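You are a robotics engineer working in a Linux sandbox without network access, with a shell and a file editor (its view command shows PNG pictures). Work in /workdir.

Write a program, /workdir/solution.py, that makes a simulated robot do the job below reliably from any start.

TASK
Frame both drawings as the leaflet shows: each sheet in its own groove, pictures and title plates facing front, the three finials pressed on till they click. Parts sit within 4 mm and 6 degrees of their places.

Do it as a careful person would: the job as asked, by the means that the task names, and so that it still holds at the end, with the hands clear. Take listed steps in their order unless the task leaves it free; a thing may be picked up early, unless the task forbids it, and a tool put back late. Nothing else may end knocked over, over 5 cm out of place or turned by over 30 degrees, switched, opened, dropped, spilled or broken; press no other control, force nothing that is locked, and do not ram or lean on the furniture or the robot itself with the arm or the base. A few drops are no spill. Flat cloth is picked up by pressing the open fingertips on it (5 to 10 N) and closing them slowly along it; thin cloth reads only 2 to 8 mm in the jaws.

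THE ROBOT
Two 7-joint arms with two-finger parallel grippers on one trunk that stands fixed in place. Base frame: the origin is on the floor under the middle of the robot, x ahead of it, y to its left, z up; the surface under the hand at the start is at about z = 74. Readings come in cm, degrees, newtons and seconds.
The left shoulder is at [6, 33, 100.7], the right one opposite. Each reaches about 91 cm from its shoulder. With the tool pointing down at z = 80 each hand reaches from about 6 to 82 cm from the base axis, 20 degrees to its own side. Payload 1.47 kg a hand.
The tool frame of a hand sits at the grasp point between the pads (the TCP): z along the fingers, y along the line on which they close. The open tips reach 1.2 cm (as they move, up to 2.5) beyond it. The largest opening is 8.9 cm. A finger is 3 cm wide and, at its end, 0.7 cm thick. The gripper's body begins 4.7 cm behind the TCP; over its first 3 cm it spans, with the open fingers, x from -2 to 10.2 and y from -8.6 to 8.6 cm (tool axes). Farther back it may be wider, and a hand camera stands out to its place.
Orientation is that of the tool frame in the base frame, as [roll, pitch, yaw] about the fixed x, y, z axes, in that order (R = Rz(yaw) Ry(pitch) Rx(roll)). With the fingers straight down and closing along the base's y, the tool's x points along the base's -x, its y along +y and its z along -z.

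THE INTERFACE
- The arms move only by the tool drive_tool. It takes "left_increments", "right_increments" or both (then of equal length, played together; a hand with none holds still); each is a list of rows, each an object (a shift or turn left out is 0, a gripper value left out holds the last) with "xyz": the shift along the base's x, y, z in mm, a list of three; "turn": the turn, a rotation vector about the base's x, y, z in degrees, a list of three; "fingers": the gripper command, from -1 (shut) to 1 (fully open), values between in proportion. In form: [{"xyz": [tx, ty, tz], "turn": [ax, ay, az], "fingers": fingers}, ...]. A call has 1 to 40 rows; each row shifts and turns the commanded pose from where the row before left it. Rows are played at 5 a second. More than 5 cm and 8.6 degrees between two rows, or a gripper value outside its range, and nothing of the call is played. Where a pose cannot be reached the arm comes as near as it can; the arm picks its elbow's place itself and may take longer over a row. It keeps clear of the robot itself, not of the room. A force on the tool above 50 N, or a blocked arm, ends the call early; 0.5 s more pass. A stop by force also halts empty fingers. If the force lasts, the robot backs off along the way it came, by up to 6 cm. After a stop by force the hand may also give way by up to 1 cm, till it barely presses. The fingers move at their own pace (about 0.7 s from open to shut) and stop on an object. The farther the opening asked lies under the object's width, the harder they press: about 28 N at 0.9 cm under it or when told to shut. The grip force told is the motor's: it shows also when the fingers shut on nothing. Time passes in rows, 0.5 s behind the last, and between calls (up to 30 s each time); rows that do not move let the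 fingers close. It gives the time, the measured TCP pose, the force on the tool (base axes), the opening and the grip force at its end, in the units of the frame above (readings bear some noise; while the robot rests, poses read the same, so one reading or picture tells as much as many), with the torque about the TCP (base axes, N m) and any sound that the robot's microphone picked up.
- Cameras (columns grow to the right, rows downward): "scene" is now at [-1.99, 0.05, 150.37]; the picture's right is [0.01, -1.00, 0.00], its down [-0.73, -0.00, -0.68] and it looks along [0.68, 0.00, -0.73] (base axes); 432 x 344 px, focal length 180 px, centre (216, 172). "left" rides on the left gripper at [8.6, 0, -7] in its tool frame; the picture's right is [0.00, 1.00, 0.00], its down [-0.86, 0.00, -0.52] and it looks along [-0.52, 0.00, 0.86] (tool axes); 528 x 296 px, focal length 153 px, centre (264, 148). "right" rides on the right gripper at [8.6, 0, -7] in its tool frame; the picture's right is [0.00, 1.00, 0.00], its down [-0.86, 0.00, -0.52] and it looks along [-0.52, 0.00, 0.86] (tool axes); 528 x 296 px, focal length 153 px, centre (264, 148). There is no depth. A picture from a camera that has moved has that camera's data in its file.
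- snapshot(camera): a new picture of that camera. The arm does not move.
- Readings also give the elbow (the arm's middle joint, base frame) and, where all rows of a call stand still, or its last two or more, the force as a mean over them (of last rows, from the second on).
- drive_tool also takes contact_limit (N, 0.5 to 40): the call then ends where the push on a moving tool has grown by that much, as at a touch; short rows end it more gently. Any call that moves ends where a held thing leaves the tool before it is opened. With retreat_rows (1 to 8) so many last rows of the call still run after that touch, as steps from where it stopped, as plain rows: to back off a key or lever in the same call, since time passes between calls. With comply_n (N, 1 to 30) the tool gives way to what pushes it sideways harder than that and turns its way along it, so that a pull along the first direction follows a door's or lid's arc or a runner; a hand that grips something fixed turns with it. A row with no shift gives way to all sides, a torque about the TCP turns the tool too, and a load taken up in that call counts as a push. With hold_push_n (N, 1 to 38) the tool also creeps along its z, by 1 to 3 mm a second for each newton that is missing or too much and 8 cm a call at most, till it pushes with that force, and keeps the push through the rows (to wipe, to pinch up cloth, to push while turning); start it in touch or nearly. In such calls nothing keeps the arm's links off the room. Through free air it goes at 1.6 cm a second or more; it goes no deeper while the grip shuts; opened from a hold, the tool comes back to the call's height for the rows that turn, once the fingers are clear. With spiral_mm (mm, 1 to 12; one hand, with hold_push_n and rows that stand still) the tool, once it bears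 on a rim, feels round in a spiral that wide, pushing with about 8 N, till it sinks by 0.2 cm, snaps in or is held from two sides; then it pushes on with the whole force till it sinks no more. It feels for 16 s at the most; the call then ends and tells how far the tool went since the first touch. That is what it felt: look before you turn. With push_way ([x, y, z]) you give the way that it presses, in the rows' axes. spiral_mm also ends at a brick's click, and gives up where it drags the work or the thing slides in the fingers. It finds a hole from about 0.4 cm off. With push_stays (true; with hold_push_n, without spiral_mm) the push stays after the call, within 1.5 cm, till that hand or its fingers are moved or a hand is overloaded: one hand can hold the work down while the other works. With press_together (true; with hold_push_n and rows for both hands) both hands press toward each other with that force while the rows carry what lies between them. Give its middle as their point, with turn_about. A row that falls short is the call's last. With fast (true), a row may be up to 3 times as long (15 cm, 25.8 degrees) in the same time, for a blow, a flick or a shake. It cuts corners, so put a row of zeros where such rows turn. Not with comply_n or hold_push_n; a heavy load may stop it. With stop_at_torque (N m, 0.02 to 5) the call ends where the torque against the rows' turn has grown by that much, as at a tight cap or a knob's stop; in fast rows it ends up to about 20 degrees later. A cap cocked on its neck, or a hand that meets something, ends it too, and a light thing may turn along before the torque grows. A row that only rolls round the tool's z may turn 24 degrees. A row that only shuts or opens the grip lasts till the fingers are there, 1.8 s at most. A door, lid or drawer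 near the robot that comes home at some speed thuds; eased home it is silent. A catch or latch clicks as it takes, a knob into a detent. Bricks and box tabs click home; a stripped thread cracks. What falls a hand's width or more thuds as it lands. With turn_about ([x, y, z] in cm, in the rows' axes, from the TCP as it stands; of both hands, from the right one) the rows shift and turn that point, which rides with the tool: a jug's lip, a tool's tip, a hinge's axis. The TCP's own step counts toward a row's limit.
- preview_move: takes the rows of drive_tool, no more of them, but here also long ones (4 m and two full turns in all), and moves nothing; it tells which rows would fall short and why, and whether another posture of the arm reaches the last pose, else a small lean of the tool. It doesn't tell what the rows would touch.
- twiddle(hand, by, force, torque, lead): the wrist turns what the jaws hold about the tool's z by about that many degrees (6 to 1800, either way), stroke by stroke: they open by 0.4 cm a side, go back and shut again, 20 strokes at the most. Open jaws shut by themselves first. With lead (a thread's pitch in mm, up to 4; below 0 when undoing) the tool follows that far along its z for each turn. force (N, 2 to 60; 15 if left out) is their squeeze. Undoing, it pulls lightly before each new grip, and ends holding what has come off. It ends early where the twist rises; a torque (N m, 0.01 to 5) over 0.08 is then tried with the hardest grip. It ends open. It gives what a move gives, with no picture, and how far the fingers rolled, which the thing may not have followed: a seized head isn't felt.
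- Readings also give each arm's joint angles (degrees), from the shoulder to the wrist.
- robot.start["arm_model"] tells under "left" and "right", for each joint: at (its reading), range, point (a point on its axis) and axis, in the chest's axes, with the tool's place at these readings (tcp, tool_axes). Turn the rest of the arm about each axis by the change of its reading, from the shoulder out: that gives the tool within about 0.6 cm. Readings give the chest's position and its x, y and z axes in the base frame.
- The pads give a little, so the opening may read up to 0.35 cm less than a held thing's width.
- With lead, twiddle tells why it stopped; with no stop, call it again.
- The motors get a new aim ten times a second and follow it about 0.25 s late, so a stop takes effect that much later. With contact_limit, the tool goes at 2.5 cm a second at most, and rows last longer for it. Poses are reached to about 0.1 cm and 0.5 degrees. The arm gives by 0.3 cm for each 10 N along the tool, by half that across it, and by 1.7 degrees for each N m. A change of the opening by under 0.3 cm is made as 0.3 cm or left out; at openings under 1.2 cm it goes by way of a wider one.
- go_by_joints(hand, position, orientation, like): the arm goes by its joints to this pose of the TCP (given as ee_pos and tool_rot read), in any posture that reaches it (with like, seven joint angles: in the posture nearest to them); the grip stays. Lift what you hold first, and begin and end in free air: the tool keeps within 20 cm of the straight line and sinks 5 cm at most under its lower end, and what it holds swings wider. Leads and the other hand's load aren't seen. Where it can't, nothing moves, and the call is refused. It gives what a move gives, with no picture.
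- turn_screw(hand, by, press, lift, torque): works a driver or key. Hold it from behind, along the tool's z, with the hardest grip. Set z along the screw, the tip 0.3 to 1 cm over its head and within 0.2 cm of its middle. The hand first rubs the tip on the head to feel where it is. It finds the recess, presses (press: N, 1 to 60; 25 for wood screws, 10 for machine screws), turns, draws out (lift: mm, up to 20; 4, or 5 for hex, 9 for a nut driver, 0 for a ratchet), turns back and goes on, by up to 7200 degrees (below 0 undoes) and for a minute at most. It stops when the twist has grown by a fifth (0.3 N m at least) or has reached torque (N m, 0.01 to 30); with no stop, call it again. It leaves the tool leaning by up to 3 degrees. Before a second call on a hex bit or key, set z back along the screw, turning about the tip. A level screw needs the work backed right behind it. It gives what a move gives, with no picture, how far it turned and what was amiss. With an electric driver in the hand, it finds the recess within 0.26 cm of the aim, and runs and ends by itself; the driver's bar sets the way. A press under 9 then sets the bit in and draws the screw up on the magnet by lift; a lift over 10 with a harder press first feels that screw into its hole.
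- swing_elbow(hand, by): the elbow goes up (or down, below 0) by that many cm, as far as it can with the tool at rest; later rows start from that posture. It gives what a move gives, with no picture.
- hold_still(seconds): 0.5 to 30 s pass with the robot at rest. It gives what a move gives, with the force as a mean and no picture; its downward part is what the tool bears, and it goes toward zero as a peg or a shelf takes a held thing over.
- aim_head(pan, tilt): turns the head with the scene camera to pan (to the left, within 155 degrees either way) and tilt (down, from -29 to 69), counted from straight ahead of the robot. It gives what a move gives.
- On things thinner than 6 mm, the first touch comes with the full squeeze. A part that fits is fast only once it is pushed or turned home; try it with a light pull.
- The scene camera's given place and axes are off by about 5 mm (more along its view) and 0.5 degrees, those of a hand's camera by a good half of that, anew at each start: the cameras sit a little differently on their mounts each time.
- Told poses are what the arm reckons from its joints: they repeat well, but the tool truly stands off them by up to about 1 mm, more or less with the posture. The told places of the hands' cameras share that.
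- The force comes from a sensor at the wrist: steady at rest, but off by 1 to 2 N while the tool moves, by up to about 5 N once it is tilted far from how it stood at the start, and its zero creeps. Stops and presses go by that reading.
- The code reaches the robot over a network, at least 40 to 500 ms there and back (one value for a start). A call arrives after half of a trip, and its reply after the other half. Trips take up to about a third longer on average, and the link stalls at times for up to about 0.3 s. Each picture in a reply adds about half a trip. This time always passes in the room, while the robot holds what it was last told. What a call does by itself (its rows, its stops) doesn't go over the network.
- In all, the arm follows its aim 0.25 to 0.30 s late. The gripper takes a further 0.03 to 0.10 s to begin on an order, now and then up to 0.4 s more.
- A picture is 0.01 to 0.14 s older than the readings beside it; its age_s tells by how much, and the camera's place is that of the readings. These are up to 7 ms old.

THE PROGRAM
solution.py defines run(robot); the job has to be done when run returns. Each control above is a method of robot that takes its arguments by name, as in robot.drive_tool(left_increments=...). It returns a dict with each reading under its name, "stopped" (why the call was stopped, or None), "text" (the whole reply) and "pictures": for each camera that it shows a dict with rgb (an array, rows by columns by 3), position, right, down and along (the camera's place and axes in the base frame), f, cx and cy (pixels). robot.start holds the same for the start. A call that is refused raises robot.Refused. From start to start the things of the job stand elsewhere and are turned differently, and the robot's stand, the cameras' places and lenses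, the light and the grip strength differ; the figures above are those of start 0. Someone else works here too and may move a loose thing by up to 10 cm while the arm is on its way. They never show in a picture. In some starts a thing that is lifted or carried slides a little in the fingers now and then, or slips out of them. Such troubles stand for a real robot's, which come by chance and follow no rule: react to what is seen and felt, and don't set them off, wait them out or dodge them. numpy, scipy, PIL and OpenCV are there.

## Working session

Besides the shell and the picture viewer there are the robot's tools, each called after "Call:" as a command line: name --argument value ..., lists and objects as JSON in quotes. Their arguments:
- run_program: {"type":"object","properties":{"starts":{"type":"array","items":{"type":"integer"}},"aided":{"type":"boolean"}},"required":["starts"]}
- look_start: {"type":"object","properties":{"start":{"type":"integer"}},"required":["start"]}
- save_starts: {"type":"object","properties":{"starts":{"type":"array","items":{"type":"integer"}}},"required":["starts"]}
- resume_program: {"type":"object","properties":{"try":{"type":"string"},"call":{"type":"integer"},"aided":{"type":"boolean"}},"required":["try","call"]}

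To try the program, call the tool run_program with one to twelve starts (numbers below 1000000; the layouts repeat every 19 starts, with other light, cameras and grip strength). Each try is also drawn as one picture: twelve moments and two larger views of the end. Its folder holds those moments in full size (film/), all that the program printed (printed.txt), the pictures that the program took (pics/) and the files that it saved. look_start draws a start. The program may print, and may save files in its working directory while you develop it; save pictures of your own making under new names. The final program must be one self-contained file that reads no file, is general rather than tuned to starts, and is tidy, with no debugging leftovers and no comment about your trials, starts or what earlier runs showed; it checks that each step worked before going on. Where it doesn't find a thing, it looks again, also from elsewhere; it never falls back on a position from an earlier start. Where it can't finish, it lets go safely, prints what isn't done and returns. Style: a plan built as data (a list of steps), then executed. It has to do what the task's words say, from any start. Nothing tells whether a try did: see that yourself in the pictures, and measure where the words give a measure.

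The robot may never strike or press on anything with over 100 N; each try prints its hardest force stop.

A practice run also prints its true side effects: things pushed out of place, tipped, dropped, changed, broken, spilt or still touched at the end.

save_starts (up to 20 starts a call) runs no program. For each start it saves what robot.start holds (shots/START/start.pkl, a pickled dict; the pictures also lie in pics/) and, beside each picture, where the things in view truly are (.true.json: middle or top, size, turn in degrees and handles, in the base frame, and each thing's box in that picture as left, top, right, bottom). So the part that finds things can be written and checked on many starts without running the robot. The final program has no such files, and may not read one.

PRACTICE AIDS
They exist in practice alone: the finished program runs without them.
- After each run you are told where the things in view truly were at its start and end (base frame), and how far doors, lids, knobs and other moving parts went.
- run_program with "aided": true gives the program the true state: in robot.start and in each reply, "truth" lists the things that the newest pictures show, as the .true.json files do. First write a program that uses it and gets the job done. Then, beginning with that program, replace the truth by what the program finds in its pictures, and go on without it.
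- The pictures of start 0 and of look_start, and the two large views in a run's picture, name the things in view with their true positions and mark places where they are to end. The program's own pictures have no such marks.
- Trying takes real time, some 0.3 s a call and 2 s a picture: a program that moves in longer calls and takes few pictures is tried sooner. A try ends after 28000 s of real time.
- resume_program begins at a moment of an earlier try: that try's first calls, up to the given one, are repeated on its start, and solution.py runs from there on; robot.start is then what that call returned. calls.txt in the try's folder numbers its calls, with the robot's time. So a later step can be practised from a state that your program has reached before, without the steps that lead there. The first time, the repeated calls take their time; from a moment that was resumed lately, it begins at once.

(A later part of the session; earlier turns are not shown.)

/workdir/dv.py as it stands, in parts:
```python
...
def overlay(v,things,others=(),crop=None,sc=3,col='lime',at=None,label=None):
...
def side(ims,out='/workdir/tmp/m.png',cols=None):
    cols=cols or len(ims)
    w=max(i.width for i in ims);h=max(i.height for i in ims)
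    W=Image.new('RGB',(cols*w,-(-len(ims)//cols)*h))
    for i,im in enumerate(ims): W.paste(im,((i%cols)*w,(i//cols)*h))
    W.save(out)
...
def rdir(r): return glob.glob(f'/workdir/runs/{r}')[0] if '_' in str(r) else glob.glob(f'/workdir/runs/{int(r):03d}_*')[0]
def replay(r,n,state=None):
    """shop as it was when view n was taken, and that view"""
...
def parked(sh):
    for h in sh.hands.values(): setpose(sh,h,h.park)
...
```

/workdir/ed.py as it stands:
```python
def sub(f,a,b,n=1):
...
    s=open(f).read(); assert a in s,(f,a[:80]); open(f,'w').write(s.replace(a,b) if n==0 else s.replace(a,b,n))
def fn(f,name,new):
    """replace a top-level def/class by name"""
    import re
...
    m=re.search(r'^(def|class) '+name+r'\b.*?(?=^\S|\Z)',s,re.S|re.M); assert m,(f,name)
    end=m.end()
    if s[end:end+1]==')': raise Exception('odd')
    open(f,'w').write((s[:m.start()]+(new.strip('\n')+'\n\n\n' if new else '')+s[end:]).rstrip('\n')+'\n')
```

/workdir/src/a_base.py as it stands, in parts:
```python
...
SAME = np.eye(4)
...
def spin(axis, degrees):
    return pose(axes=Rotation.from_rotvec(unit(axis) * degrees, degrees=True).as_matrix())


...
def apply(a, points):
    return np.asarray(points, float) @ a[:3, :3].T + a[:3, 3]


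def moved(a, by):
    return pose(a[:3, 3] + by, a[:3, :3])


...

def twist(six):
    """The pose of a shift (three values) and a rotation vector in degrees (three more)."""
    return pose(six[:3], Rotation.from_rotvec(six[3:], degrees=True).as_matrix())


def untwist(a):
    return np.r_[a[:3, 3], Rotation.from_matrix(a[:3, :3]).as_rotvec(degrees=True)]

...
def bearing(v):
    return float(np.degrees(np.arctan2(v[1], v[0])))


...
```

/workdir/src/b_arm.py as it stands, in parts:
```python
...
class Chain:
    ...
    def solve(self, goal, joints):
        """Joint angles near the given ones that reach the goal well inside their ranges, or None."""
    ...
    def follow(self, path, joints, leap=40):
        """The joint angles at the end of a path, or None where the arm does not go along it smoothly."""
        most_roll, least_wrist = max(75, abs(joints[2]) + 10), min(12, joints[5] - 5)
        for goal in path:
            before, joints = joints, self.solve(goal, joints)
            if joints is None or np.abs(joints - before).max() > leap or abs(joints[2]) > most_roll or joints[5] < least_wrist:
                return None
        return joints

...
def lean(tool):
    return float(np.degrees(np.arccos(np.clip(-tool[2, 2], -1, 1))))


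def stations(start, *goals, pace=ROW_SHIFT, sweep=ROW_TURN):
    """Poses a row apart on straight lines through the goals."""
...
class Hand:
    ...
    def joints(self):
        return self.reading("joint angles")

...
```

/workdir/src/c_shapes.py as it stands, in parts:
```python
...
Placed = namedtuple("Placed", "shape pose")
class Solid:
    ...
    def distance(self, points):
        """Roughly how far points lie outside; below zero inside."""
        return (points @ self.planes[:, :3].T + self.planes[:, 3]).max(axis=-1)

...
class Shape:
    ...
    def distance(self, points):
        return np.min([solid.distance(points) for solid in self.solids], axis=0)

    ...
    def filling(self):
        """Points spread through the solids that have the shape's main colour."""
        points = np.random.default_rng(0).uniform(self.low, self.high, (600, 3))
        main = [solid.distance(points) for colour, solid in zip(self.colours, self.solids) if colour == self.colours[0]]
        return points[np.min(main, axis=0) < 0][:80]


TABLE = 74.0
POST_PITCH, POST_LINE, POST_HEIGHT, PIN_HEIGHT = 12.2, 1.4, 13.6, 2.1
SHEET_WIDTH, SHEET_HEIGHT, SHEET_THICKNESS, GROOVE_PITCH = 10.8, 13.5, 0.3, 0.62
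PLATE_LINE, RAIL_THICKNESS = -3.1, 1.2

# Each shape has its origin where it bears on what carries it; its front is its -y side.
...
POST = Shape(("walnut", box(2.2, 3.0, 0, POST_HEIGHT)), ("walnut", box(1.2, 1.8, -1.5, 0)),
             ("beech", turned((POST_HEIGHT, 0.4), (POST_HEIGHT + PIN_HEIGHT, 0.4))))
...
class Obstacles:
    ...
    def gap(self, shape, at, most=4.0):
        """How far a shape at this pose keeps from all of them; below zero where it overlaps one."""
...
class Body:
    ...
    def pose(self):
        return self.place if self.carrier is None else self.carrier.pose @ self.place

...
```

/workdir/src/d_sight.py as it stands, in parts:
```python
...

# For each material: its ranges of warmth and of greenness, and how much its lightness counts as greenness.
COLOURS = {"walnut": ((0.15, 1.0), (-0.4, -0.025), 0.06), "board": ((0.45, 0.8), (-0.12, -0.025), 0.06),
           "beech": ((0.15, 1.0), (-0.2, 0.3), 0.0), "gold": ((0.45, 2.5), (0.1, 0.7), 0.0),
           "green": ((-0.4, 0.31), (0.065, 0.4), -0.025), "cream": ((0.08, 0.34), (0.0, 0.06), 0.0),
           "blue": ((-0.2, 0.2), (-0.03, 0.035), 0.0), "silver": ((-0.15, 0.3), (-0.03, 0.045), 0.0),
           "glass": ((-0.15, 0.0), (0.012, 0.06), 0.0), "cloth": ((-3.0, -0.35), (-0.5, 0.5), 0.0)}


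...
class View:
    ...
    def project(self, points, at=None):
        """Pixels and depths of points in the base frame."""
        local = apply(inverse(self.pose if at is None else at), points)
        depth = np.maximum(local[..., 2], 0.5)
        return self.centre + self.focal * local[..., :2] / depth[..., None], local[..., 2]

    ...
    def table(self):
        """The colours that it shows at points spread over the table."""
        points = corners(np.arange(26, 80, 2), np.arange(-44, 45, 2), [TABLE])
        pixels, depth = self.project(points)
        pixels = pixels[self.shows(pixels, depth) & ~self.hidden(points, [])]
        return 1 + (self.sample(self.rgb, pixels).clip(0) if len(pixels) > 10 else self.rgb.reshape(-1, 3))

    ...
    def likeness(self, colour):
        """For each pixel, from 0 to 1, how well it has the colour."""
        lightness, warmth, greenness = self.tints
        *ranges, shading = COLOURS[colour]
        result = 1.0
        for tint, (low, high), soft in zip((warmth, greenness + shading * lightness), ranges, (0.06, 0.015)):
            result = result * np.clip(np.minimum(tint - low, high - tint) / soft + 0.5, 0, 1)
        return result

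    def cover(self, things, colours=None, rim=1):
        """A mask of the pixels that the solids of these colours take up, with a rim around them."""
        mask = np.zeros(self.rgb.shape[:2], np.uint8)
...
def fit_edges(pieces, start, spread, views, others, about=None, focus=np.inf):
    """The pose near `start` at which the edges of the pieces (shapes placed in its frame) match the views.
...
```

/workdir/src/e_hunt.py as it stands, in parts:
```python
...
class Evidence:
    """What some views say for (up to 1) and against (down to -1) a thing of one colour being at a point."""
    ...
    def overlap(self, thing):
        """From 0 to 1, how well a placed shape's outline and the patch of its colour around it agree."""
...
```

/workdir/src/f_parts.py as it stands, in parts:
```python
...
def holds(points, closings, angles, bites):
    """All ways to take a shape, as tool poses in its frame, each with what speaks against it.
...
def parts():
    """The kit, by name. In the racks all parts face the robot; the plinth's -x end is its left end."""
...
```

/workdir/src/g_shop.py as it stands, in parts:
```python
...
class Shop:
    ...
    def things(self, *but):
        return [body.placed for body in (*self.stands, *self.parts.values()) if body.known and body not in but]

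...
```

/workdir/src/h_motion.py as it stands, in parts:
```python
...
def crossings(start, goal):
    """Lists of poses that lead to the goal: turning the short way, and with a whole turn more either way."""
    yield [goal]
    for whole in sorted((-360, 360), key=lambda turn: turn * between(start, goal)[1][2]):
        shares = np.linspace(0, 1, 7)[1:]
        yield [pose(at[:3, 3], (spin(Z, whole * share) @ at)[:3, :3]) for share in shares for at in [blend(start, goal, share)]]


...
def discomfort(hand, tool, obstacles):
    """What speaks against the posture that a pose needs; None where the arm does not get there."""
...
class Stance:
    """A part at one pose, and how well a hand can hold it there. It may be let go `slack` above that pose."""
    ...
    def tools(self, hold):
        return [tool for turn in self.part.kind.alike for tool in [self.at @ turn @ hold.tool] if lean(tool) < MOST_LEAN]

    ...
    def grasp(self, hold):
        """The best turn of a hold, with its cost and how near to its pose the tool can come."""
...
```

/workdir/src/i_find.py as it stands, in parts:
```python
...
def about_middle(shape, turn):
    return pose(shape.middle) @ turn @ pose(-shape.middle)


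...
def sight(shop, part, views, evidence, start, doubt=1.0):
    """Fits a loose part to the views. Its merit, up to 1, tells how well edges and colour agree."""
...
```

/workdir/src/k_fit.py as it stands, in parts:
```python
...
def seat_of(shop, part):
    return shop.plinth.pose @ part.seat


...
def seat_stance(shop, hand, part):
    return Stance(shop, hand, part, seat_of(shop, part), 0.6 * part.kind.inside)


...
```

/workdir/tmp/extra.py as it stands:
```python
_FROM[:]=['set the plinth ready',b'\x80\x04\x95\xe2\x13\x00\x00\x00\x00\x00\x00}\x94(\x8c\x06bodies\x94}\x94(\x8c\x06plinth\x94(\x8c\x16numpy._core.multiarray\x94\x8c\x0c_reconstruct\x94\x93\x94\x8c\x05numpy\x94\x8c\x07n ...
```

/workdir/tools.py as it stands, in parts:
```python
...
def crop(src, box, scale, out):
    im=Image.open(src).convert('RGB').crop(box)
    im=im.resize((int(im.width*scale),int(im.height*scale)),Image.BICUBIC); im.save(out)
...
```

View /workdir/runs/027_start36/film.png

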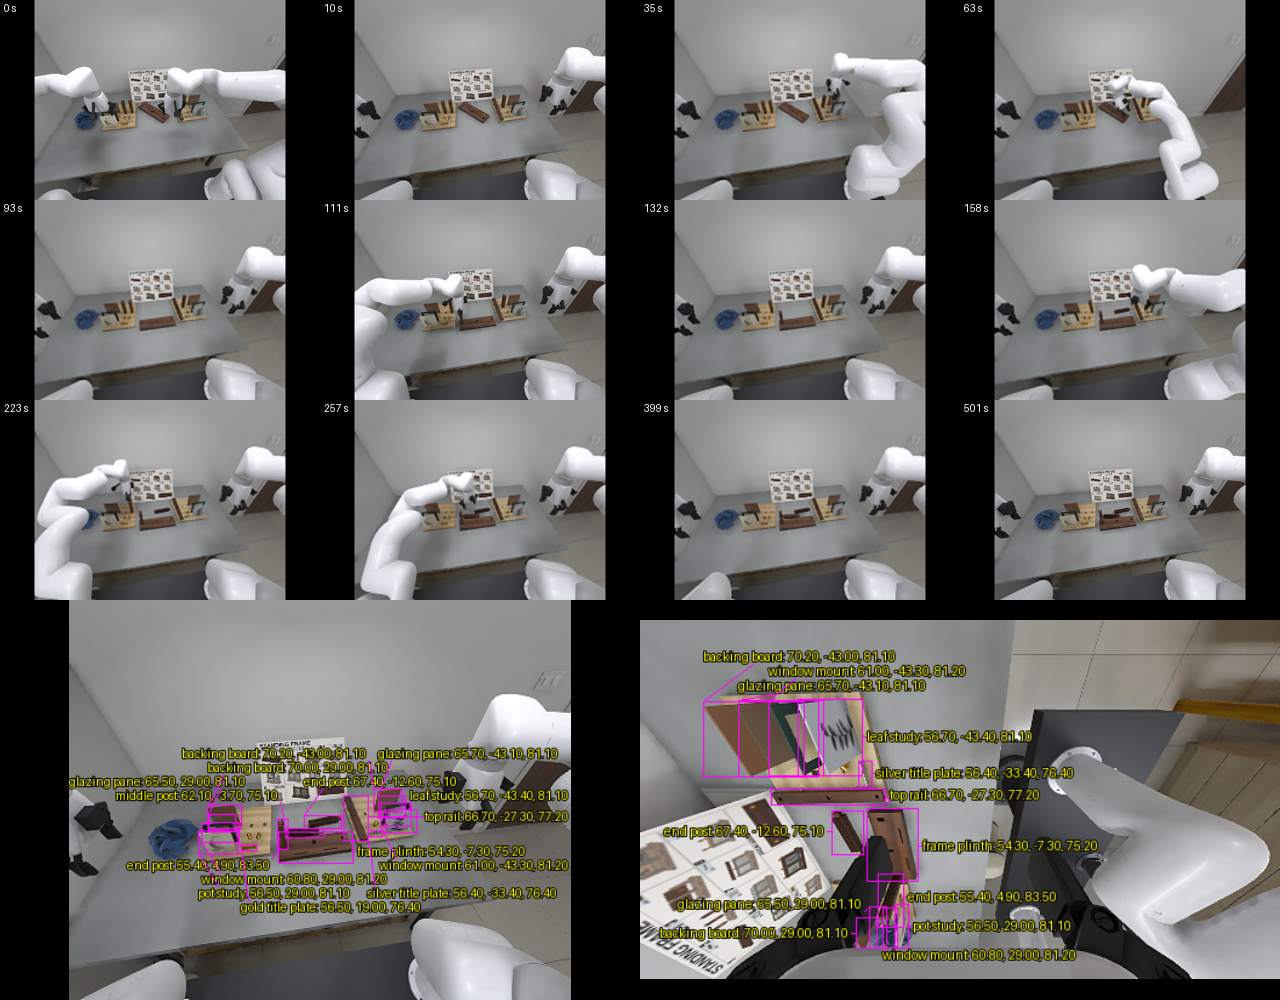

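```bash
cd /workdir && grep -n "STEP fit the left title" -A50 runs/027_start20/log.txt | cut -c1-190 | tail -32; cat > t/a1.py <<'E'
exec(open('/workdir/dv.py').read())
r='027_start20'
import glob
st=sorted(int(f.split('_c')[-1][:-4]) for f in glob.glob(rdir(r)+'/state_c*.pkl'))
sh,v=replay(r,102,state=st[-1]); parked(sh)
p=sh.parts['right title plate']; h=sh.hands['right']
A=Stance(sh,h,p,p.pose); B=seat_stance(sh,h,p)
print(p.pose[:3,3],seat_of(sh,p)[:3,3])
for hold in p.kind.holds[:40]:
    for nm,S in(('A',A),('B',B)):
        t=S.tools(hold)[0]
        print(nm,hold.cost,f'cam {bearing(t[:3,0]):.0f} lean {lean(t):.0f} gap',[round(S.gap(hold,moved(t,z*Z)),2) for z in (0,0.4,1.5,3,8)],discomfort(h,t,S.obstacles),round(S.grasp(hold).cost,1),end=' | ')
    print()
E
./py t/a1.py
```

```text
594-   c374 t632.0 drive r n1 [50.6, 18.98, 78.6] F [-0.2, 0.4, -0.1] op 5.6  
595-   c375 t633.4 drive r n3 [50.56, 19.02, 80.62] F [0.0, 0.3, -0.4] op 5.6  
596-   c376 t637.3 drive r n16 [47.8, -1.25, 84.21] F [-0.2, 0.5, -0.5] op 5.6  
597-   c377 view 100 right
598- anchor plinth share 0.62 len 300 at [52.05 -7.05 76.43] -90.0 err [ 0.06 -0.05  0.03] yaw 0.0 tilt 0 [0.2s]
599- measure left title plate moved in tool [ 0.   -0.02  0.23  0.01 -3.33  0.02] over seat [0.3  0.01 5.12 3.43 0.08] err [ 0.23  0.04 -0.05] yaw -0.8 tilt 0 [0.3s]
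600-   c378 t639.8 drive r n4 [48.08, -0.97, 81.17] F [0.0, 0.5, -0.5] op 5.6  
601-   c379 t640.7 drive r n1 [48.07, -0.97, 81.19] F [-0.1, 0.5, -0.4] op 5.6  
602-   c380 view 101 right
603- anchor plinth share 0.67 len 270 at [52.06 -7.05 76.45] -90.0 err [ 0.06 -0.05  0.05] yaw -0.0 tilt 0 [0.2s]
604- measure left title plate moved in tool [-0.04 -0.   -0.13  0.    2.6  -0.  ] over seat [ 0.04 -0.02  2.11 -2.55 -0.1 ] err [0.16 0.01 0.06] yaw -0.8 tilt 3 [0.2s]
605-   c381 t642.3 drive r n2 [47.93, -0.88, 80.37] F [-0.1, 0.2, -0.2] op 5.6  
606-   c382 t644.6 drive r n8 [48.03, -0.96, 78.99] F [-0.4, 0.3, 0.4] op 5.6  
607- insert left title plate height -0.05 [0.5s]
608-   c383 t645.7 drive r n1 [48.02, -0.98, 78.96] F [-0.1, 0.3, -0.3] op 7.0  
609-   c384 t647.0 drive r n3 [48.01, -1.01, 80.46] F [-0.2, 0.5, -0.3] op 7.0  
610-   c385 t648.2 drive r n2 [48.0, -0.97, 83.43] F [-0.2, 0.4, -0.6] op 7.0  
611-   c386 view 102 right
612- anchor plinth share 0.62 len 351 at [52.11 -7.1  76.4 ] -89.8 err [ 0.11 -0.1   0.  ] yaw 0.2 tilt 0 [0.2s]
613- presence left title plate 1.02 [0.0s]
614-DONE fit the left title plate
615-STEP fit the right title plate c386
616- !choose_carry: the right title plate cannot be taken as it lies
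617-   c387 t657.8 drive r n15 [35.94, -36.97, 106.57] F [-0.2, 0.6, -0.4] op 7.0  
618-   c388 t664.4 go_by r n0 [34.06, -41.98, 109.97] F [0.1, 0.5, -0.3] op 7.0  
619-FAILED fit the right title plate
620-STEP fit the right title plate c388
621- !choose_carry: the right title plate cannot be taken as it lies
622-FAILED fit the right title plate
623-STEP fit the right title plate c388
624- !choose_carry: the right title plate cannot be taken as it lies
625-FAILED fit the right title plate
[ 51.54 -32.96  75.99] [ 49.02 -13.21  76.4 ]
A 0 cam 0 lean 40 gap [-0.61, -0.21, 0.89, 2.39, 4.0] 0.0 inf | B 0 cam 0 lean 40 gap [-2.88, -2.88, -2.88, -2.88, -2.66] None inf | 
A 0 cam -180 lean 40 gap [0.04, 0.44, 1.54, 3.04, 4.0] 2.952349599921032 inf | B 0 cam -180 lean 40 gap [-3.65, -3.65, -3.65, -3.65, -2.18] None inf | 
A 0 cam 0 lean 40 gap [-0.29, 0.11, 1.21, 2.71, 4.0] 0.0 inf | B 0 cam 0 lean 40 gap [-3.27, -3.27, -3.27, -3.26, -2.23] None inf | 
A 0 cam -180 lean 40 gap [-0.29, 0.11, 1.21, 2.71, 4.0] 2.9597843364168326 inf | B 0 cam -180 lean 40 gap [-3.27, -3.27, -3.27, -3.26, -2.23] None inf | 
A 0 cam 0 lean 40 gap [0.04, 0.44, 1.54, 3.04, 4.0] 0.0 inf | B 0 cam 0 lean 40 gap [-3.65, -3.65, -3.65, -3.65, -2.18] None inf | 
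A 0 cam -180 lean 40 gap [-0.61, -0.21, 0.89, 2.39, 4.0] 2.9671151397276505 inf | B 0 cam -180 lean 40 gap [-2.88, -2.88, -2.88, -2.88, -2.66] None inf | 
A 0 cam 0 lean 30 gap [-0.38, 0.02, 1.12, 2.62, 4.0] 0.0 inf | B 0 cam 0 lean 30 gap [-3.97, -3.97, -3.97, -3.97, -2.12] None inf | 
A 0 cam -180 lean 30 gap [0.12, 0.52, 1.62, 3.12, 4.0] 2.8133853883143543 13.1 | B 0 cam -180 lean 30 gap [-4.53, -4.33, -4.21, -4.23, -1.45] None inf | 
A 0 cam 0 lean 30 gap [-0.13, 0.27, 1.37, 2.87, 4.0] 0.0 inf | B 0 cam 0 lean 30 gap [-4.4, -4.4, -4.28, -3.78, -1.95] None inf | 
A 0 cam -180 lean 30 gap [-0.13, 0.27, 1.37, 2.87, 4.0] 2.810461581126458 inf | B 0 cam -180 lean 30 gap [-4.4, -4.4, -4.28, -3.78, -1.95] None inf | 
A 0 cam 0 lean 30 gap [0.12, 0.52, 1.62, 3.12, 4.0] 0.0 10.3 | B 0 cam 0 lean 30 gap [-4.53, -4.33, -4.21, -4.23, -1.45] None inf | 
A 0 cam -180 lean 30 gap [-0.38, 0.02, 1.12, 2.62, 4.0] 2.8252778881179665 inf | B 0 cam -180 lean 30 gap [-3.97, -3.97, -3.97, -3.97, -2.12] None inf | 
A 0 cam 0 lean 22 gap [-0.16, 0.24, 1.34, 2.84, 4.0] 0.0 inf | B 0 cam 0 lean 22 gap [-4.2, -4.05, -4.17, -4.82, -1.53] 0.0 inf | 
A 0 cam -180 lean 22 gap [0.22, 0.62, 1.72, 3.22, 4.0] 2.6929205907852105 10.9 | B 0 cam -180 lean 22 gap [-4.01, -4.01, -4.17, -4.2, -0.7] 3.066666666666667 inf | 
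A 0 cam 0 lean 22 gap [0.03, 0.43, 1.53, 3.03, 4.0] 0.0 inf | B 0 cam 0 lean 22 gap [-3.7, -3.55, -4.17, -4.7, -1.03] 0.0 inf | 
A 0 cam -180 lean 22 gap [0.03, 0.43, 1.53, 3.03, 4.0] 2.625082818058388 inf | B 0 cam -180 lean 22 gap [-3.7, -3.55, -4.17, -4.7, -1.03] 3.066666666666667 inf | 
A 0 cam 0 lean 22 gap [0.22, 0.62, 1.72, 3.22, 4.0] 0.0 8.2 | B 0 cam 0 lean 22 gap [-4.01, -4.01, -4.17, -4.2, -0.7] 0.0 inf | 
A 0 cam -180 lean 22 gap [-0.16, 0.24, 1.34, 2.84, 4.0] 2.665267347662507 inf | B 0 cam -180 lean 22 gap [-4.2, -4.05, -4.17, -4.82, -1.53] 3.066666666666667 inf | 
A 0 cam 0 lean 16 gap [0.02, 0.42, 1.52, 3.02, 4.0] 0.0 inf | B 0 cam 0 lean 16 gap [-3.99, -3.88, -4.07, -4.02, -0.85] 0.0 inf | 
A 0 cam -180 lean 16 gap [0.3, 0.7, 1.8, 3.3, 4.0] 2.625433956307592 9.3 | B 0 cam -180 lean 16 gap [-2.99, -3.02, -3.43, -3.02, -0.3] 2.9898510702446366 inf | 
A 0 cam 0 lean 16 gap [0.16, 0.56, 1.66, 3.16, 4.0] 0.0 6.7 | B 0 cam 0 lean 16 gap [-3.49, -3.38, -3.93, -3.52, -0.44] 0.0 inf | 
A 0 cam -180 lean 16 gap [0.16, 0.56, 1.66, 3.16, 4.0] 2.5150096990825017 9.2 | B 0 cam -180 lean 16 gap [-3.49, -3.38, -3.93, -3.52, -0.44] 2.986123590052902 inf | 
A 0 cam 0 lean 16 gap [0.3, 0.7, 1.8, 3.3, 4.0] 0.0 6.7 | B 0 cam 0 lean 16 gap [-2.99, -3.02, -3.43, -3.02, -0.3] 0.0 inf | 
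A 0 cam -180 lean 16 gap [0.02, 0.42, 1.52, 3.02, 4.0] 2.553695146379967 inf | B 0 cam -180 lean 16 gap [-3.99, -3.88, -4.07, -4.02, -0.85] 2.98000334776264 inf | 
A 0 cam -0 lean 0 gap [0.55, 0.95, 2.05, 3.55, 4.0] 0.0 2.7 | B 0 cam 0 lean 0 gap [-1.96, -1.56, -1.76, -0.9, -0.06] 0.0 inf | 
A 0 cam 180 lean 0 gap [0.55, 0.95, 2.05, 3.55, 4.0] None inf | B 0 cam -180 lean 0 gap [-2.1, -2.1, -2.1, -0.76, 0.74] 1.3315274940639332 inf | 
A 0 cam -0 lean 0 gap [0.55, 0.95, 2.05, 3.55, 4.0] 0.0 2.7 | B 0 cam 0 lean 0 gap [-1.96, -1.56, -1.76, -0.4, 0.24] 0.0 inf | 
A 0 cam 180 lean 0 gap [0.55, 0.95, 2.05, 3.55, 4.0] None inf | B 0 cam -180 lean 0 gap [-2.6, -2.6, -2.26, -0.76, 0.24] 1.3484592263940158 inf | 
A 0 cam -0 lean 0 gap [0.55, 0.95, 2.05, 3.55, 4.0] 0.0 2.7 | B 0 cam 0 lean 0 gap [-1.96, -1.56, -1.76, -0.26, 0.74] 0.0 inf | 
A 0 cam 180 lean 0 gap [0.55, 0.95, 2.05, 3.55, 4.0] None inf | B 0 cam -180 lean 0 gap [-2.6, -2.6, -2.26, -0.9, -0.06] 1.3628298919157678 inf | 
A 0 cam -0 lean 16 gap [0.3, 0.7, 1.8, 3.3, 4.0] None inf | B 0 cam 0 lean 16 gap [-1.92, -1.54, -0.68, -0.27, 1.0] 5.7827573088178115 inf | 
A 0 cam 180 lean 16 gap [0.02, 0.42, 1.52, 3.02, 4.0] None inf | B 0 cam -180 lean 16 gap [-0.1, 0.29, 0.89, 0.91, 1.88] 8.390625638004142 15.0 | 
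A 0 cam -0 lean 16 gap [0.16, 0.56, 1.66, 3.16, 4.0] None inf | B 0 cam 0 lean 16 gap [-1.92, -1.54, -1.18, -0.77, 1.48] 6.25168966055134 inf | 
A 0 cam 180 lean 16 gap [0.16, 0.56, 1.66, 3.16, 4.0] None inf | B 0 cam -180 lean 16 gap [-0.04, 0.36, 0.41, 0.46, 1.48] 7.8872880703011905 18.4 | 
A 0 cam -0 lean 16 gap [0.02, 0.42, 1.52, 3.02, 4.0] None inf | B 0 cam 0 lean 16 gap [-1.92, -1.54, -1.68, -1.08, 1.88] 6.712343214873293 inf | 
A 0 cam 180 lean 16 gap [0.3, 0.7, 1.8, 3.3, 4.0] None inf | B 0 cam -180 lean 16 gap [0.1, 0.18, -0.07, 0.46, 1.0] 7.375744488111137 inf | 
A 0 cam -0 lean 22 gap [0.22, 0.62, 1.72, 3.22, 4.0] None inf | B 0 cam 0 lean 22 gap [-2.15, -2.11, -1.7, -0.23, 1.05] 9.539696750938385 inf | 
A 0 cam 180 lean 22 gap [-0.16, 0.24, 1.34, 2.84, 4.0] None inf | B 0 cam -180 lean 22 gap [-0.28, 0.09, 1.14, 1.86, 1.86] None inf | 
A 0 cam -0 lean 22 gap [0.03, 0.43, 1.53, 3.03, 4.0] None inf | B 0 cam 0 lean 22 gap [-2.15, -2.52, -1.91, -0.41, 1.49] 10.138194803759049 inf | 
A 0 cam 180 lean 22 gap [0.03, 0.43, 1.53, 3.03, 4.0] None inf | B 0 cam -180 lean 22 gap [-0.17, 0.23, 1.33, 1.5, 1.49] None inf | 
```

```bash
cd /workdir && cat > t/a1.py <<'E'
exec(open('/workdir/dv.py').read())
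r='027_start20'
import glob
st=sorted(int(f.split('_c')[-1][:-4]) for f in glob.glob(rdir(r)+'/state_c*.pkl'))
sh,v=replay(r,102,state=st[-1]); parked(sh)
p=sh.parts['right title plate']; h=sh.hands['right']
print(h.chain.low,h.chain.high,h.rest, sh.hands['left'].rest)
A=Stance(sh,h,p,p.pose); B=seat_stance(sh,h,p)
hold=p.kind.holds[33]
tool=A.tools(hold)[0]
print(tool)
for way in itertools.islice(crossings(h.park, moved(tool, 10 * Z)), 2):
    path = [*map(h.chain.within_reach, stations(h.park, *way, pace=12, sweep=24)), tool]
    q=h.rest
    for g in path:
        q=h.chain.solve(g,q); print(g[:3,3],round(bearing(g[:3,0])),q)
        if q is None: break
    print()
E
./py t/a1.py; grep -h -A1 "STEP fit the right title" runs/02[17]_*/log.txt | grep choose
```

```text
[-173. -114. -173.   35. -173.  -93. -173.] [173. 116. 173. 179. 173. 176. 173.] [-17.98 -35.26   0.08 126.47   0.04  88.8   72.11] [-17.96 -35.19   0.1  126.43   0.06  88.75  72.11]
[[ -0.96   0.     0.28  51.09]
 [  0.     1.     0.   -32.96]
 [ -0.28   0.    -0.96  78.46]
 [  0.     0.     0.     1.  ]]
[ 38.27 -39.74 104.62] -112 [-21.62 -32.18   5.82 133.85   6.76  75.48  94.21]
[ 42.54 -37.48  99.23] -135 [-24.45 -27.36  13.03 139.93  12.71  60.24 116.63]
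[ 46.82 -35.22  93.85] -157 [-27.45 -19.38  22.25 143.6   16.15  43.29 141.02]
[ 51.09 -32.96  88.46] 180 [-35.79  -7.15  36.33 143.8    9.46  26.11 173.  ]
[ 51.09 -32.96  78.46] 180 [  9.62  10.48  -8.09 146.61   9.1    6.96 173.  ]

[ 35.42 -41.25 108.21] -67 [-11.81 -33.4   -3.6  128.12  -0.5   85.53  52.7 ]
[ 36.85 -40.49 106.41] -45 [ -5.91 -30.95  -7.39 129.09  -1.02  82.67  32.83]
[ 38.27 -39.74 104.62] -22 [ -0.28 -26.85 -10.73 128.4   -1.97  81.37  13.01]
[ 39.7  -38.99 102.82] 0 [  4.82 -22.58 -13.59 127.42  -3.01  80.09  -7.02]
[ 41.12 -38.23 101.03] 23 [  9.3  -18.37 -15.07 126.5   -5.36  78.55 -26.01]
[ 42.54 -37.48  99.23] 45 [ 13.11 -14.77 -16.01 126.22  -7.95  76.1  -44.87]
[ 43.97 -36.73  97.44] 68 [ 16.24 -12.89 -16.09 127.89 -11.81  71.29 -62.49]
[ 45.39 -35.97  95.64] 90 [ 18.85 -11.68 -16.4  130.45 -15.63  65.1  -80.16]
[ 46.82 -35.22  93.85] 113 [ 20.85 -11.86 -17.42 134.83 -19.21  55.96 -98.16]
[ 48.24 -34.47  92.05] 135 [  22.68  -11.48  -19.66  138.97  -21.48   45.83 -117.73]
[ 49.66 -33.72  90.26] 158 [  25.29  -10.14  -24.27  142.46  -18.68   34.73 -142.35]
[ 51.09 -32.96  88.46] 180 [  36.59   -7.21  -37.11  143.79   -9.35   26.11 -173.  ]
[ 51.09 -32.96  78.46] 180 [ -10.25   10.5     8.75  146.62   -9.      6.95 -173.  ]

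 choose_carry right cost 24.3 hold 3 w 5.6 cam 180 lean 16 -> 177 16 False [2.3s]
 choose_carry left cost 30.3 hold 0 w 5.6 cam -180 lean 22 -> -177 22 False [5.5s]
 choose_carry right cost 34.1 hold 3 w 5.6 cam -176 lean 16 -> -178 16 False [4.8s]
 choose_carry right cost 33.6 hold 3 w 5.6 cam -177 lean 16 -> -179 16 False [5.1s]
 choose_carry right cost 39.8 hold 0 w 5.6 cam -180 lean 16 -> 177 16 False [5.3s]
 choose_carry right cost 30.5 hold 0 w 5.6 cam -178 lean 16 -> -179 16 False [5.7s]
 choose_carry right cost 27.7 hold 3 w 5.6 cam 180 lean 16 -> 175 16 False [2.2s]
 choose_carry right cost 28.7 hold 3 w 5.6 cam 179 lean 16 -> 180 16 False [2.0s]
 choose_carry right cost 28.0 hold 3 w 5.6 cam -180 lean 16 -> 177 16 False [2.3s]
 choose_carry right cost 30.1 hold 3 w 5.6 cam 180 lean 16 -> -180 16 False [6.3s]
 !choose_carry: the right title plate cannot be taken as it lies
 !choose_carry: the right title plate cannot be taken as it lies
 !choose_carry: the right title plate cannot be taken as it lies
 choose_carry left cost 30.3 hold 3 w 5.6 cam 180 lean 16 -> 175 16 False [6.1s]
 choose_carry right cost 24.8 hold 0 w 5.6 cam 179 lean 16 -> 180 16 False [2.7s]
 choose_carry left cost 34.6 hold 0 w 5.6 cam -176 lean 22 -> 178 22 False [6.9s]
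 choose_carry right cost 24.4 hold 0 w 5.6 cam 180 lean 16 -> 177 16 False [2.6s]
 choose_carry left cost 39.3 hold 0 w 5.6 cam 177 lean 30 -> -179 30 False [4.3s]
 choose_carry right cost 30.1 hold 3 w 5.6 cam -180 lean 16 -> -179 16 False [6.4s]
 choose_carry left cost 42.4 hold 0 w 5.6 cam 180 lean 30 -> 177 30 False [7.4s]
 choose_carry right cost 28.6 hold 0 w 5.6 cam 180 lean 16 -> 176 16 False [2.9s]
 !choose_carry: the right title plate cannot be taken as it lies
 !choose_carry: the right title plate cannot be taken as it lies
 !choose_carry: the right title plate cannot be taken as it lies
```

```bash
cd /workdir && ./py - <<'E'
from ed import *
sub('b_arm',"min(12, joints[5] - 5)","min(4, joints[5] - 5)")
E
cat > t/a2.py <<'E'
exec(open('/workdir/dv.py').read())
r='027_start36'
ims=[]
for name,ns in(('right post',(25,26)),('middle post',(32,33))):
    sh,v=replay(r,ns[1]); vs=[replay(r,ns[0])[1],v]
    p=sh.parts[name]
    ev=Evidence(vs,'walnut',sh.things(p))
    at=p.pose
    for turn in(SAME,spin(at[2,:3]*(1,1,0),180)):
        for roll in (SAME,spin(Z,90)):
            s=sight(sh,p,vs,ev,at@about_middle(POST,turn@roll))
            f=fit_edges([(POST,SAME)],s.pose,[.01]*6,vs,sh.things(p))
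            print(name,round(s.merit,2),apply(s.pose,POST.middle),s.pose[2,:3],s.pose[:3,2],round(f.share,2),round(ev.overlap(Placed(POST,s.pose)),2))
    ims+=[overlay(x,[p.placed],sh.things(p),crop=(114,30,414,266),sc=2) for x in vs]
    print([t for t in v.truth if 'post' in t['name']][1:])
side(ims,cols=2)
E
./py t/a2.py
```

```text
right post 0.75 [ 67.79 -12.74  74.76] [-0.94  0.35  0.  ] [-0.12  0.99  0.  ] 0.7 0.81
right post 0.81 [ 67.54 -12.77  75.23] [ 0.32  0.95 -0.  ] [-0.12  0.99 -0.  ] 0.78 0.85
right post 0.74 [ 67.78 -13.37  75.05] [-0.99  0.17  0.  ] [ 0.12 -0.99  0.  ] 0.7 0.8
right post 0.69 [ 67.77 -13.14  74.47] [0.46 0.89 0.  ] [ 0.12 -0.99  0.  ] 0.64 0.76
[{'name': 'middle post', 'centre': [69.0, 13.2, 82.9], 'size': [2.2, 3.0, 17.2], 'yaw': -90.0, 'tilt': 0, 'foot_top_z': [74.3, 91.5]}, {'name': 'end post', 'centre': [67.4, -12.6, 75.1], 'size': [2.2, 3.0, 17.2], 'yaw': -75.0, 'tilt': 90, 'foot_top_z': [74.0, 76.2]}]
middle post 0.66 [61.37 -3.66 75.08] [-1. -0.  0.] [-0.14 -0.99  0.  ] 0.57 0.74
middle post 0.78 [62.09 -3.76 74.54] [0.   1.   0.01] [-0.14 -0.99  0.01] 0.72 0.86
middle post 0.54 [60.83 -3.56 75.1 ] [-1. -0. -0.] [ 0.14  0.99 -0.  ] 0.53 0.54
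middle post 0.67 [61.61 -3.55 74.76] [0.14 0.99 0.01] [0.14 0.99 0.01] 0.62 0.75
[{'name': 'middle post', 'centre': [62.1, -3.7, 75.1], 'size': [2.2, 3.0, 17.2], 'yaw': -9.0, 'tilt': 90, 'foot_top_z': [74.0, 76.2]}, {'name': 'end post', 'centre': [67.4, -12.6, 75.1], 'size': [2.2, 3.0, 17.2], 'yaw': -75.0, 'tilt': 90, 'foot_top_z': [74.0, 76.2]}]
```

View /workdir/tmp/m.png

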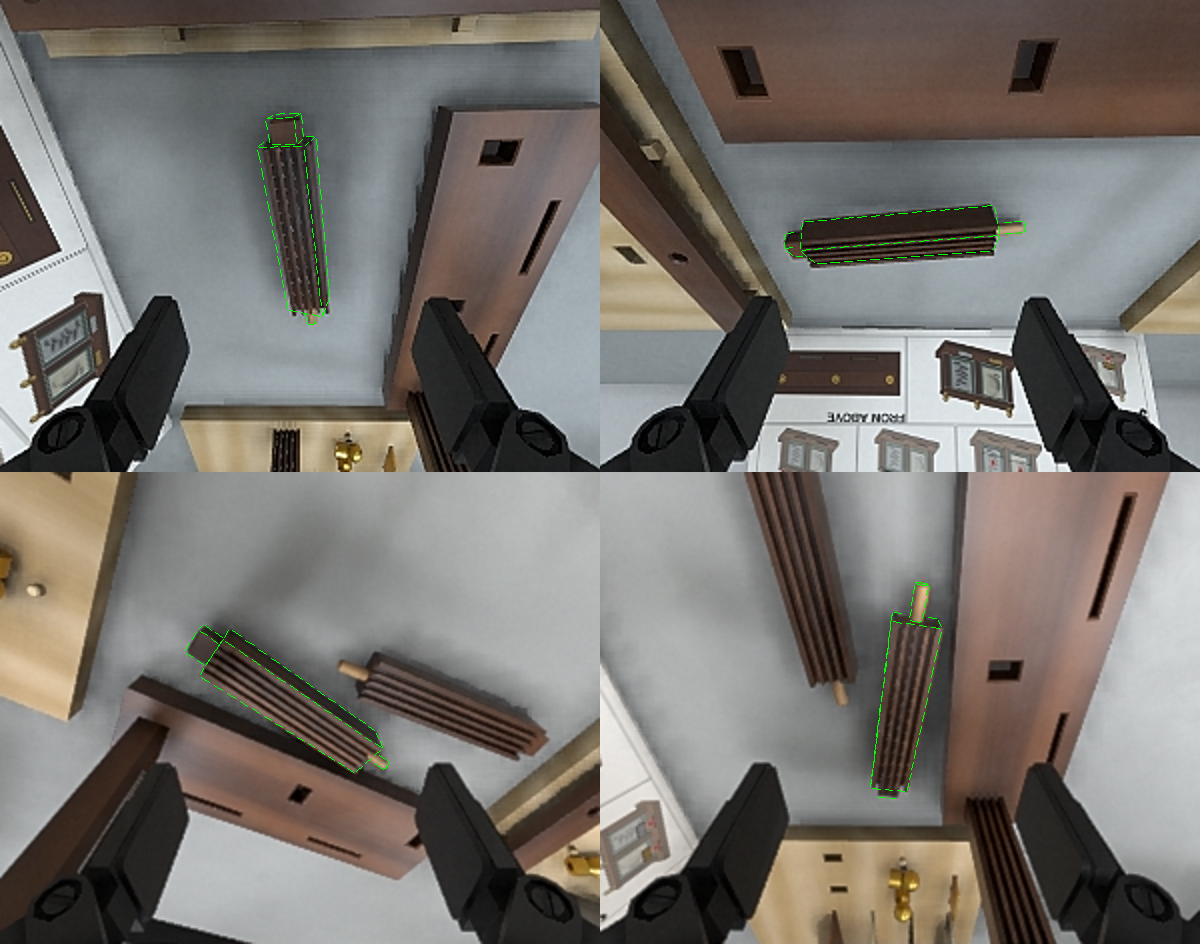

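```bash
cd /workdir && cp -r src old/src_027 && cat > t/ds.py <<'E'
exec(open('/workdir/dv.py').read())
import re
def dataset():
    out=[]
    for d in sorted(glob.glob('/workdir/runs/02[6]_*')+glob.glob('/workdir/runs/0[3-9]*')):
        for m in re.finditer(r'^DROP (.*) from \[(.*?)\] views (\[.*?\]) ',open(d+'/log.txt').read(),re.M):
            out.append((d.split('/')[-1],m[1],np.array(m[2].split(),float),eval(m[3])))
    return out
def load(case):
    r,name,spot,ns=case
    sh,v=replay(r,ns[-1]); vs=[replay(r,n)[1] for n in ns[:-1]]+[v]
    p=sh.parts[name]; key={'drawing':'pot s' if p.side=='left' else 'leaf s','plate':'gold' if p.side=='left' else 'silver'}.get(p.kind.name,p.kind.name)
    T={tuple(t['centre']):t for x in vs for t in x.truth if key in t['name']}
    known=[q.middle for q in sh.parts.values() if q.known and q.kind.name==p.kind.name]
    T=[t for t in T.values() if all(np.linalg.norm(k-t['centre'])>1 for k in known)]
    t=min(T,key=lambda t:np.linalg.norm(spot[:2]-t['centre'][:2])) if T else None
    return sh,p,vs,t
E
cat > t/a3.py <<'E'
exec(open('/workdir/t/ds.py').read())
D=dataset(); ims=[]
for i,c in enumerate(D):
    sh,p,vs,t=load(c); print(i,c[0],c[1],t and (t['centre'],t['yaw'],t['tilt'],t['foot_top_z']))
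    if t is None or p.shape.radius<5 or 'rail' in p.name: continue
    v=min(vs[1:],key=lambda v:np.linalg.norm(v.project(np.array(t['centre']))[0]-(264,110)))
    x,y=v.project(np.array(t['centre']))[0]; x=int(np.clip(x,100,428)); y=int(np.clip(y,80,216))
    im=Image.fromarray(v.rgb.astype(np.uint8)).crop((x-100,y-80,x+100,y+80)).resize((300,240),Image.BICUBIC); ImageDraw.Draw(im).text((3,3),f'{i} {p.name}',fill='red'); ims.append(im)
side(ims,cols=5)
E
./py t/a3.py; nproc
```

```text
0 026_start1 right backing ([64.1, -6.6, 74.1], 15.0, 90, [74.0, 74.3])
1 026_start1 left drawing ([51.4, 26.1, 81.2], 162.0, 90, [75.8, 86.6])
2 026_start1 right drawing ([51.8, -43.0, 81.1], -90.0, 3, [74.4, 87.9])
3 026_start1 left mount ([45.6, 28.2, 75.7], -92.0, 100, [74.1, 77.2])
4 026_start1 left pane ([60.2, 29.0, 81.1], -90.0, 3, [74.4, 87.9])
5 026_start1 right finial None
6 026_start1 left title plate ([53.5, 19.0, 75.9], -103.0, 90, [75.8, 76.1])
7 026_start12 right backing ([63.7, -40.1, 81.8], -89.0, 28, [75.8, 87.9])
8 026_start12 left drawing ([58.7, 22.0, 78.5], -88.0, 111, [75.8, 81.1])
9 026_start12 right mount ([64.2, -16.9, 76.2], 178.0, 73, [74.0, 78.4])
10 026_start12 right title plate ([49.1, -30.3, 76.2], -112.0, 79, [75.8, 76.7])
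11 026_start2 right backing ([62.6, -33.1, 81.8], -90.0, 21, [75.5, 88.2])
12 026_start2 left drawing ([52.9, 8.6, 92.7], -90.0, 42, [84.1, 101.4])
13 026_start2 right drawing ([43.3, -15.8, 76.3], -97.0, 109, [74.0, 78.6])
14 026_start2 left pane ([67.7, 38.5, 75.9], -89.0, 90, [75.8, 76.1])
15 026_start2 top rail ([62.9, 1.7, 74.6], 78.0, 0, [74.0, 75.2])
16 026_start5 left backing ([65.4, 36.3, 82.5], -90.0, 0, [75.8, 89.3])
17 026_start5 right backing ([67.3, -46.8, 75.6], 175.0, 101, [74.0, 77.2])
18 026_start5 right pane ([60.1, -38.8, 81.2], -86.0, 0, [74.4, 87.9])
19 026_start5 left title plate ([51.4, 23.9, 76.4], -90.0, 0, [75.0, 77.8])
20 026_start7 left title plate ([47.5, 0.4, 77.8], -88.0, 1, [76.4, 79.2])
21 026_start8 top rail ([37.7, -2.9, 74.6], -66.0, 0, [74.0, 75.2])
22 026_start8 left title plate ([54.3, 9.7, 75.5], -102.0, 95, [74.0, 77.0])
23 026_start8 right title plate ([33.8, -42.4, 107.9], 1.0, 16, [106.5, 109.3])
2
```

View /workdir/tmp/m.png

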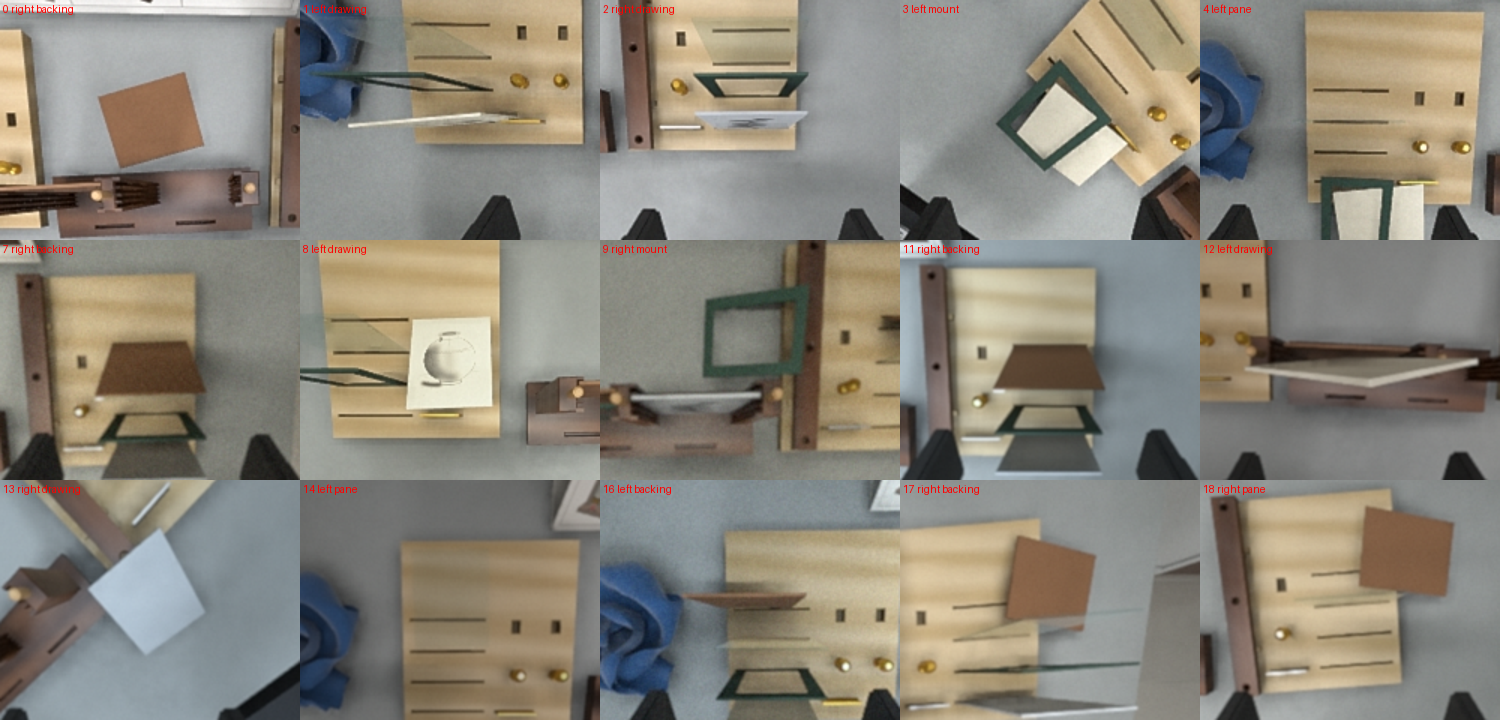

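```bash
cd /workdir && cat ed.py py && ./py - <<'E'
from ed import *
fn('a_base','twist','''def twist(six):
    """The pose of a shift (three values) and a rotation vector in degrees (three more), or many such poses."""
    result = np.tile(SAME, np.shape(six)[:-1] + (1, 1))
    result[..., :3, 3] = six[..., :3]
    result[..., :3, :3] = Rotation.from_rotvec(six[..., 3:], degrees=True).as_matrix()
    return result
''')
sub('c_shapes','''        return points[np.min(main, axis=0) < 0][:80]
''','''        return points[np.min(main, axis=0) < 0][:80]

    @functools.cached_property
    def halo(self):
        """Points a little outside its outline as seen from the front."""
        points = np.random.default_rng(0).uniform(self.low - 1.2, self.high + 1.2, (1200, 3)) * (1, 0, 1)
        return points[abs(self.distance(points) - 0.8) < 0.4][:50]
''')
sub('d_sight','''# For each material: its ranges of warmth and of greenness, and how much its lightness counts as greenness.
COLOURS = {"walnut": ((0.15, 1.0), (-0.4, -0.025), 0.06), "board": ((0.45, 0.8), (-0.12, -0.025), 0.06),
           "beech": ((0.15, 1.0), (-0.2, 0.3), 0.0), "gold": ((0.45, 2.5), (0.1, 0.7), 0.0),
           "green": ((-0.4, 0.31), (0.065, 0.4), -0.025), "cream": ((0.08, 0.34), (0.0, 0.06), 0.0),
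           "blue": ((-0.2, 0.2), (-0.03, 0.035), 0.0), "silver": ((-0.15, 0.3), (-0.03, 0.045), 0.0),
           "glass": ((-0.15, 0.0), (0.012, 0.06), 0.0), "cloth": ((-3.0, -0.35), (-0.5, 0.5), 0.0)}
''','''# A material's ranges of warmth and of greenness, and how much its lightness and warmth count as greenness.
# The faint ones hardly differ from the table.
Colour = namedtuple("Colour", "warmth greenness by_lightness by_warmth faint", defaults=[0.0, 0.0, False])
COLOURS = {"walnut": Colour((0.15, 1.0), (-0.4, -0.025), 0.06), "board": Colour((0.45, 0.8), (-0.12, -0.025), 0.06),
           "beech": Colour((0.15, 1.0), (-0.2, 0.3)), "gold": Colour((0.45, 2.5), (0.1, 0.7)),
           "green": Colour((-0.4, 0.31), (0.065, 0.4), -0.025), "cream": Colour((0.08, 0.34), (0.0, 0.06)),
           "cloth": Colour((-3.0, -0.35), (-0.5, 0.5)), "silver": Colour((-0.15, 0.3), (-0.03, 0.045), faint=True),
           "blue": Colour((-0.2, 0.14), (-0.045, -0.006), -0.015, -0.12, True),
           "glass": Colour((-0.2, 0.9), (0.012, 0.07), 0.0, -0.12, True)}
''')
sub('d_sight','''        lightness, warmth, greenness = self.tints
        *ranges, shading = COLOURS[colour]
        result = 1.0
        for tint, (low, high), soft in zip((warmth, greenness + shading * lightness), ranges, (0.06, 0.015)):
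            result = result * np.clip(np.minimum(tint - low, high - tint) / soft + 0.5, 0, 1)
        return result
''','''        lightness, warmth, greenness = self.tints
        colour, result = COLOURS[colour], 1.0
        greenness = greenness + colour.by_lightness * lightness + colour.by_warmth * warmth
        if colour.faint:
            greenness = cv2.GaussianBlur(greenness, (0, 0), 1.0)
        for tint, (low, high), soft in zip((warmth, greenness), colour, (0.06, 0.008 if colour.faint else 0.015)):
            result = result * np.clip(np.minimum(tint - low, high - tint) / soft + 0.5, 0, 1)
        return result
''')
E
cat > t/a4.py <<'E'
exec(open('/workdir/t/ds.py').read())
D=dataset(); ims=[]
for i,k in ((2,2),(13,2),(13,1),(4,2),(14,1),(14,2),(18,2),(10,1),(1,2),(8,1)):
    sh,p,vs,t=load(D[i]); v=vs[k]
    ev=Evidence([v],p.shape.colours[0],sh.things(p))
    x,y=v.project(np.array(t['centre']))[0]; x=int(np.clip(x,100,428)); y=int(np.clip(y,80,216))
    for a in (v.rgb,np.dstack([127+127*ev.maps[0]]*3)):
        im=Image.fromarray(a.astype(np.uint8)).crop((x-100,y-80,x+100,y+80)).resize((250,200),Image.BICUBIC); ImageDraw.Draw(im).text((3,3),f'{i} {p.name}',fill='red'); ims.append(im)
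side(ims,cols=6)
E
./py t/a4.py
```

```text
def sub(f,a,b,n=1):
    f=f if '/' in f or f=='devlog.py' or f=='dv.py' else 'src/'+f+('' if f.endswith('.py') else '.py')
    s=open(f).read(); assert a in s,(f,a[:80]); open(f,'w').write(s.replace(a,b) if n==0 else s.replace(a,b,n))
def fn(f,name,new):
    """replace a top-level def/class by name"""
    import re
    f='src/'+f+('' if f.endswith('.py') else '.py'); s=open(f).read()
    m=re.search(r'^(def|class) '+name+r'\b.*?(?=^\S|\Z)',s,re.S|re.M); assert m,(f,name)
    end=m.end()
    if s[end:end+1]==')': raise Exception('odd')
    open(f,'w').write((s[:m.start()]+(new.strip('\n')+'\n\n\n' if new else '')+s[end:]).rstrip('\n')+'\n')
#!/bin/bash
PYTHONPATH=/workdir:$PYTHONPATH OMP_NUM_THREADS=1 OPENBLAS_NUM_THREADS=1 exec python "$@"
```

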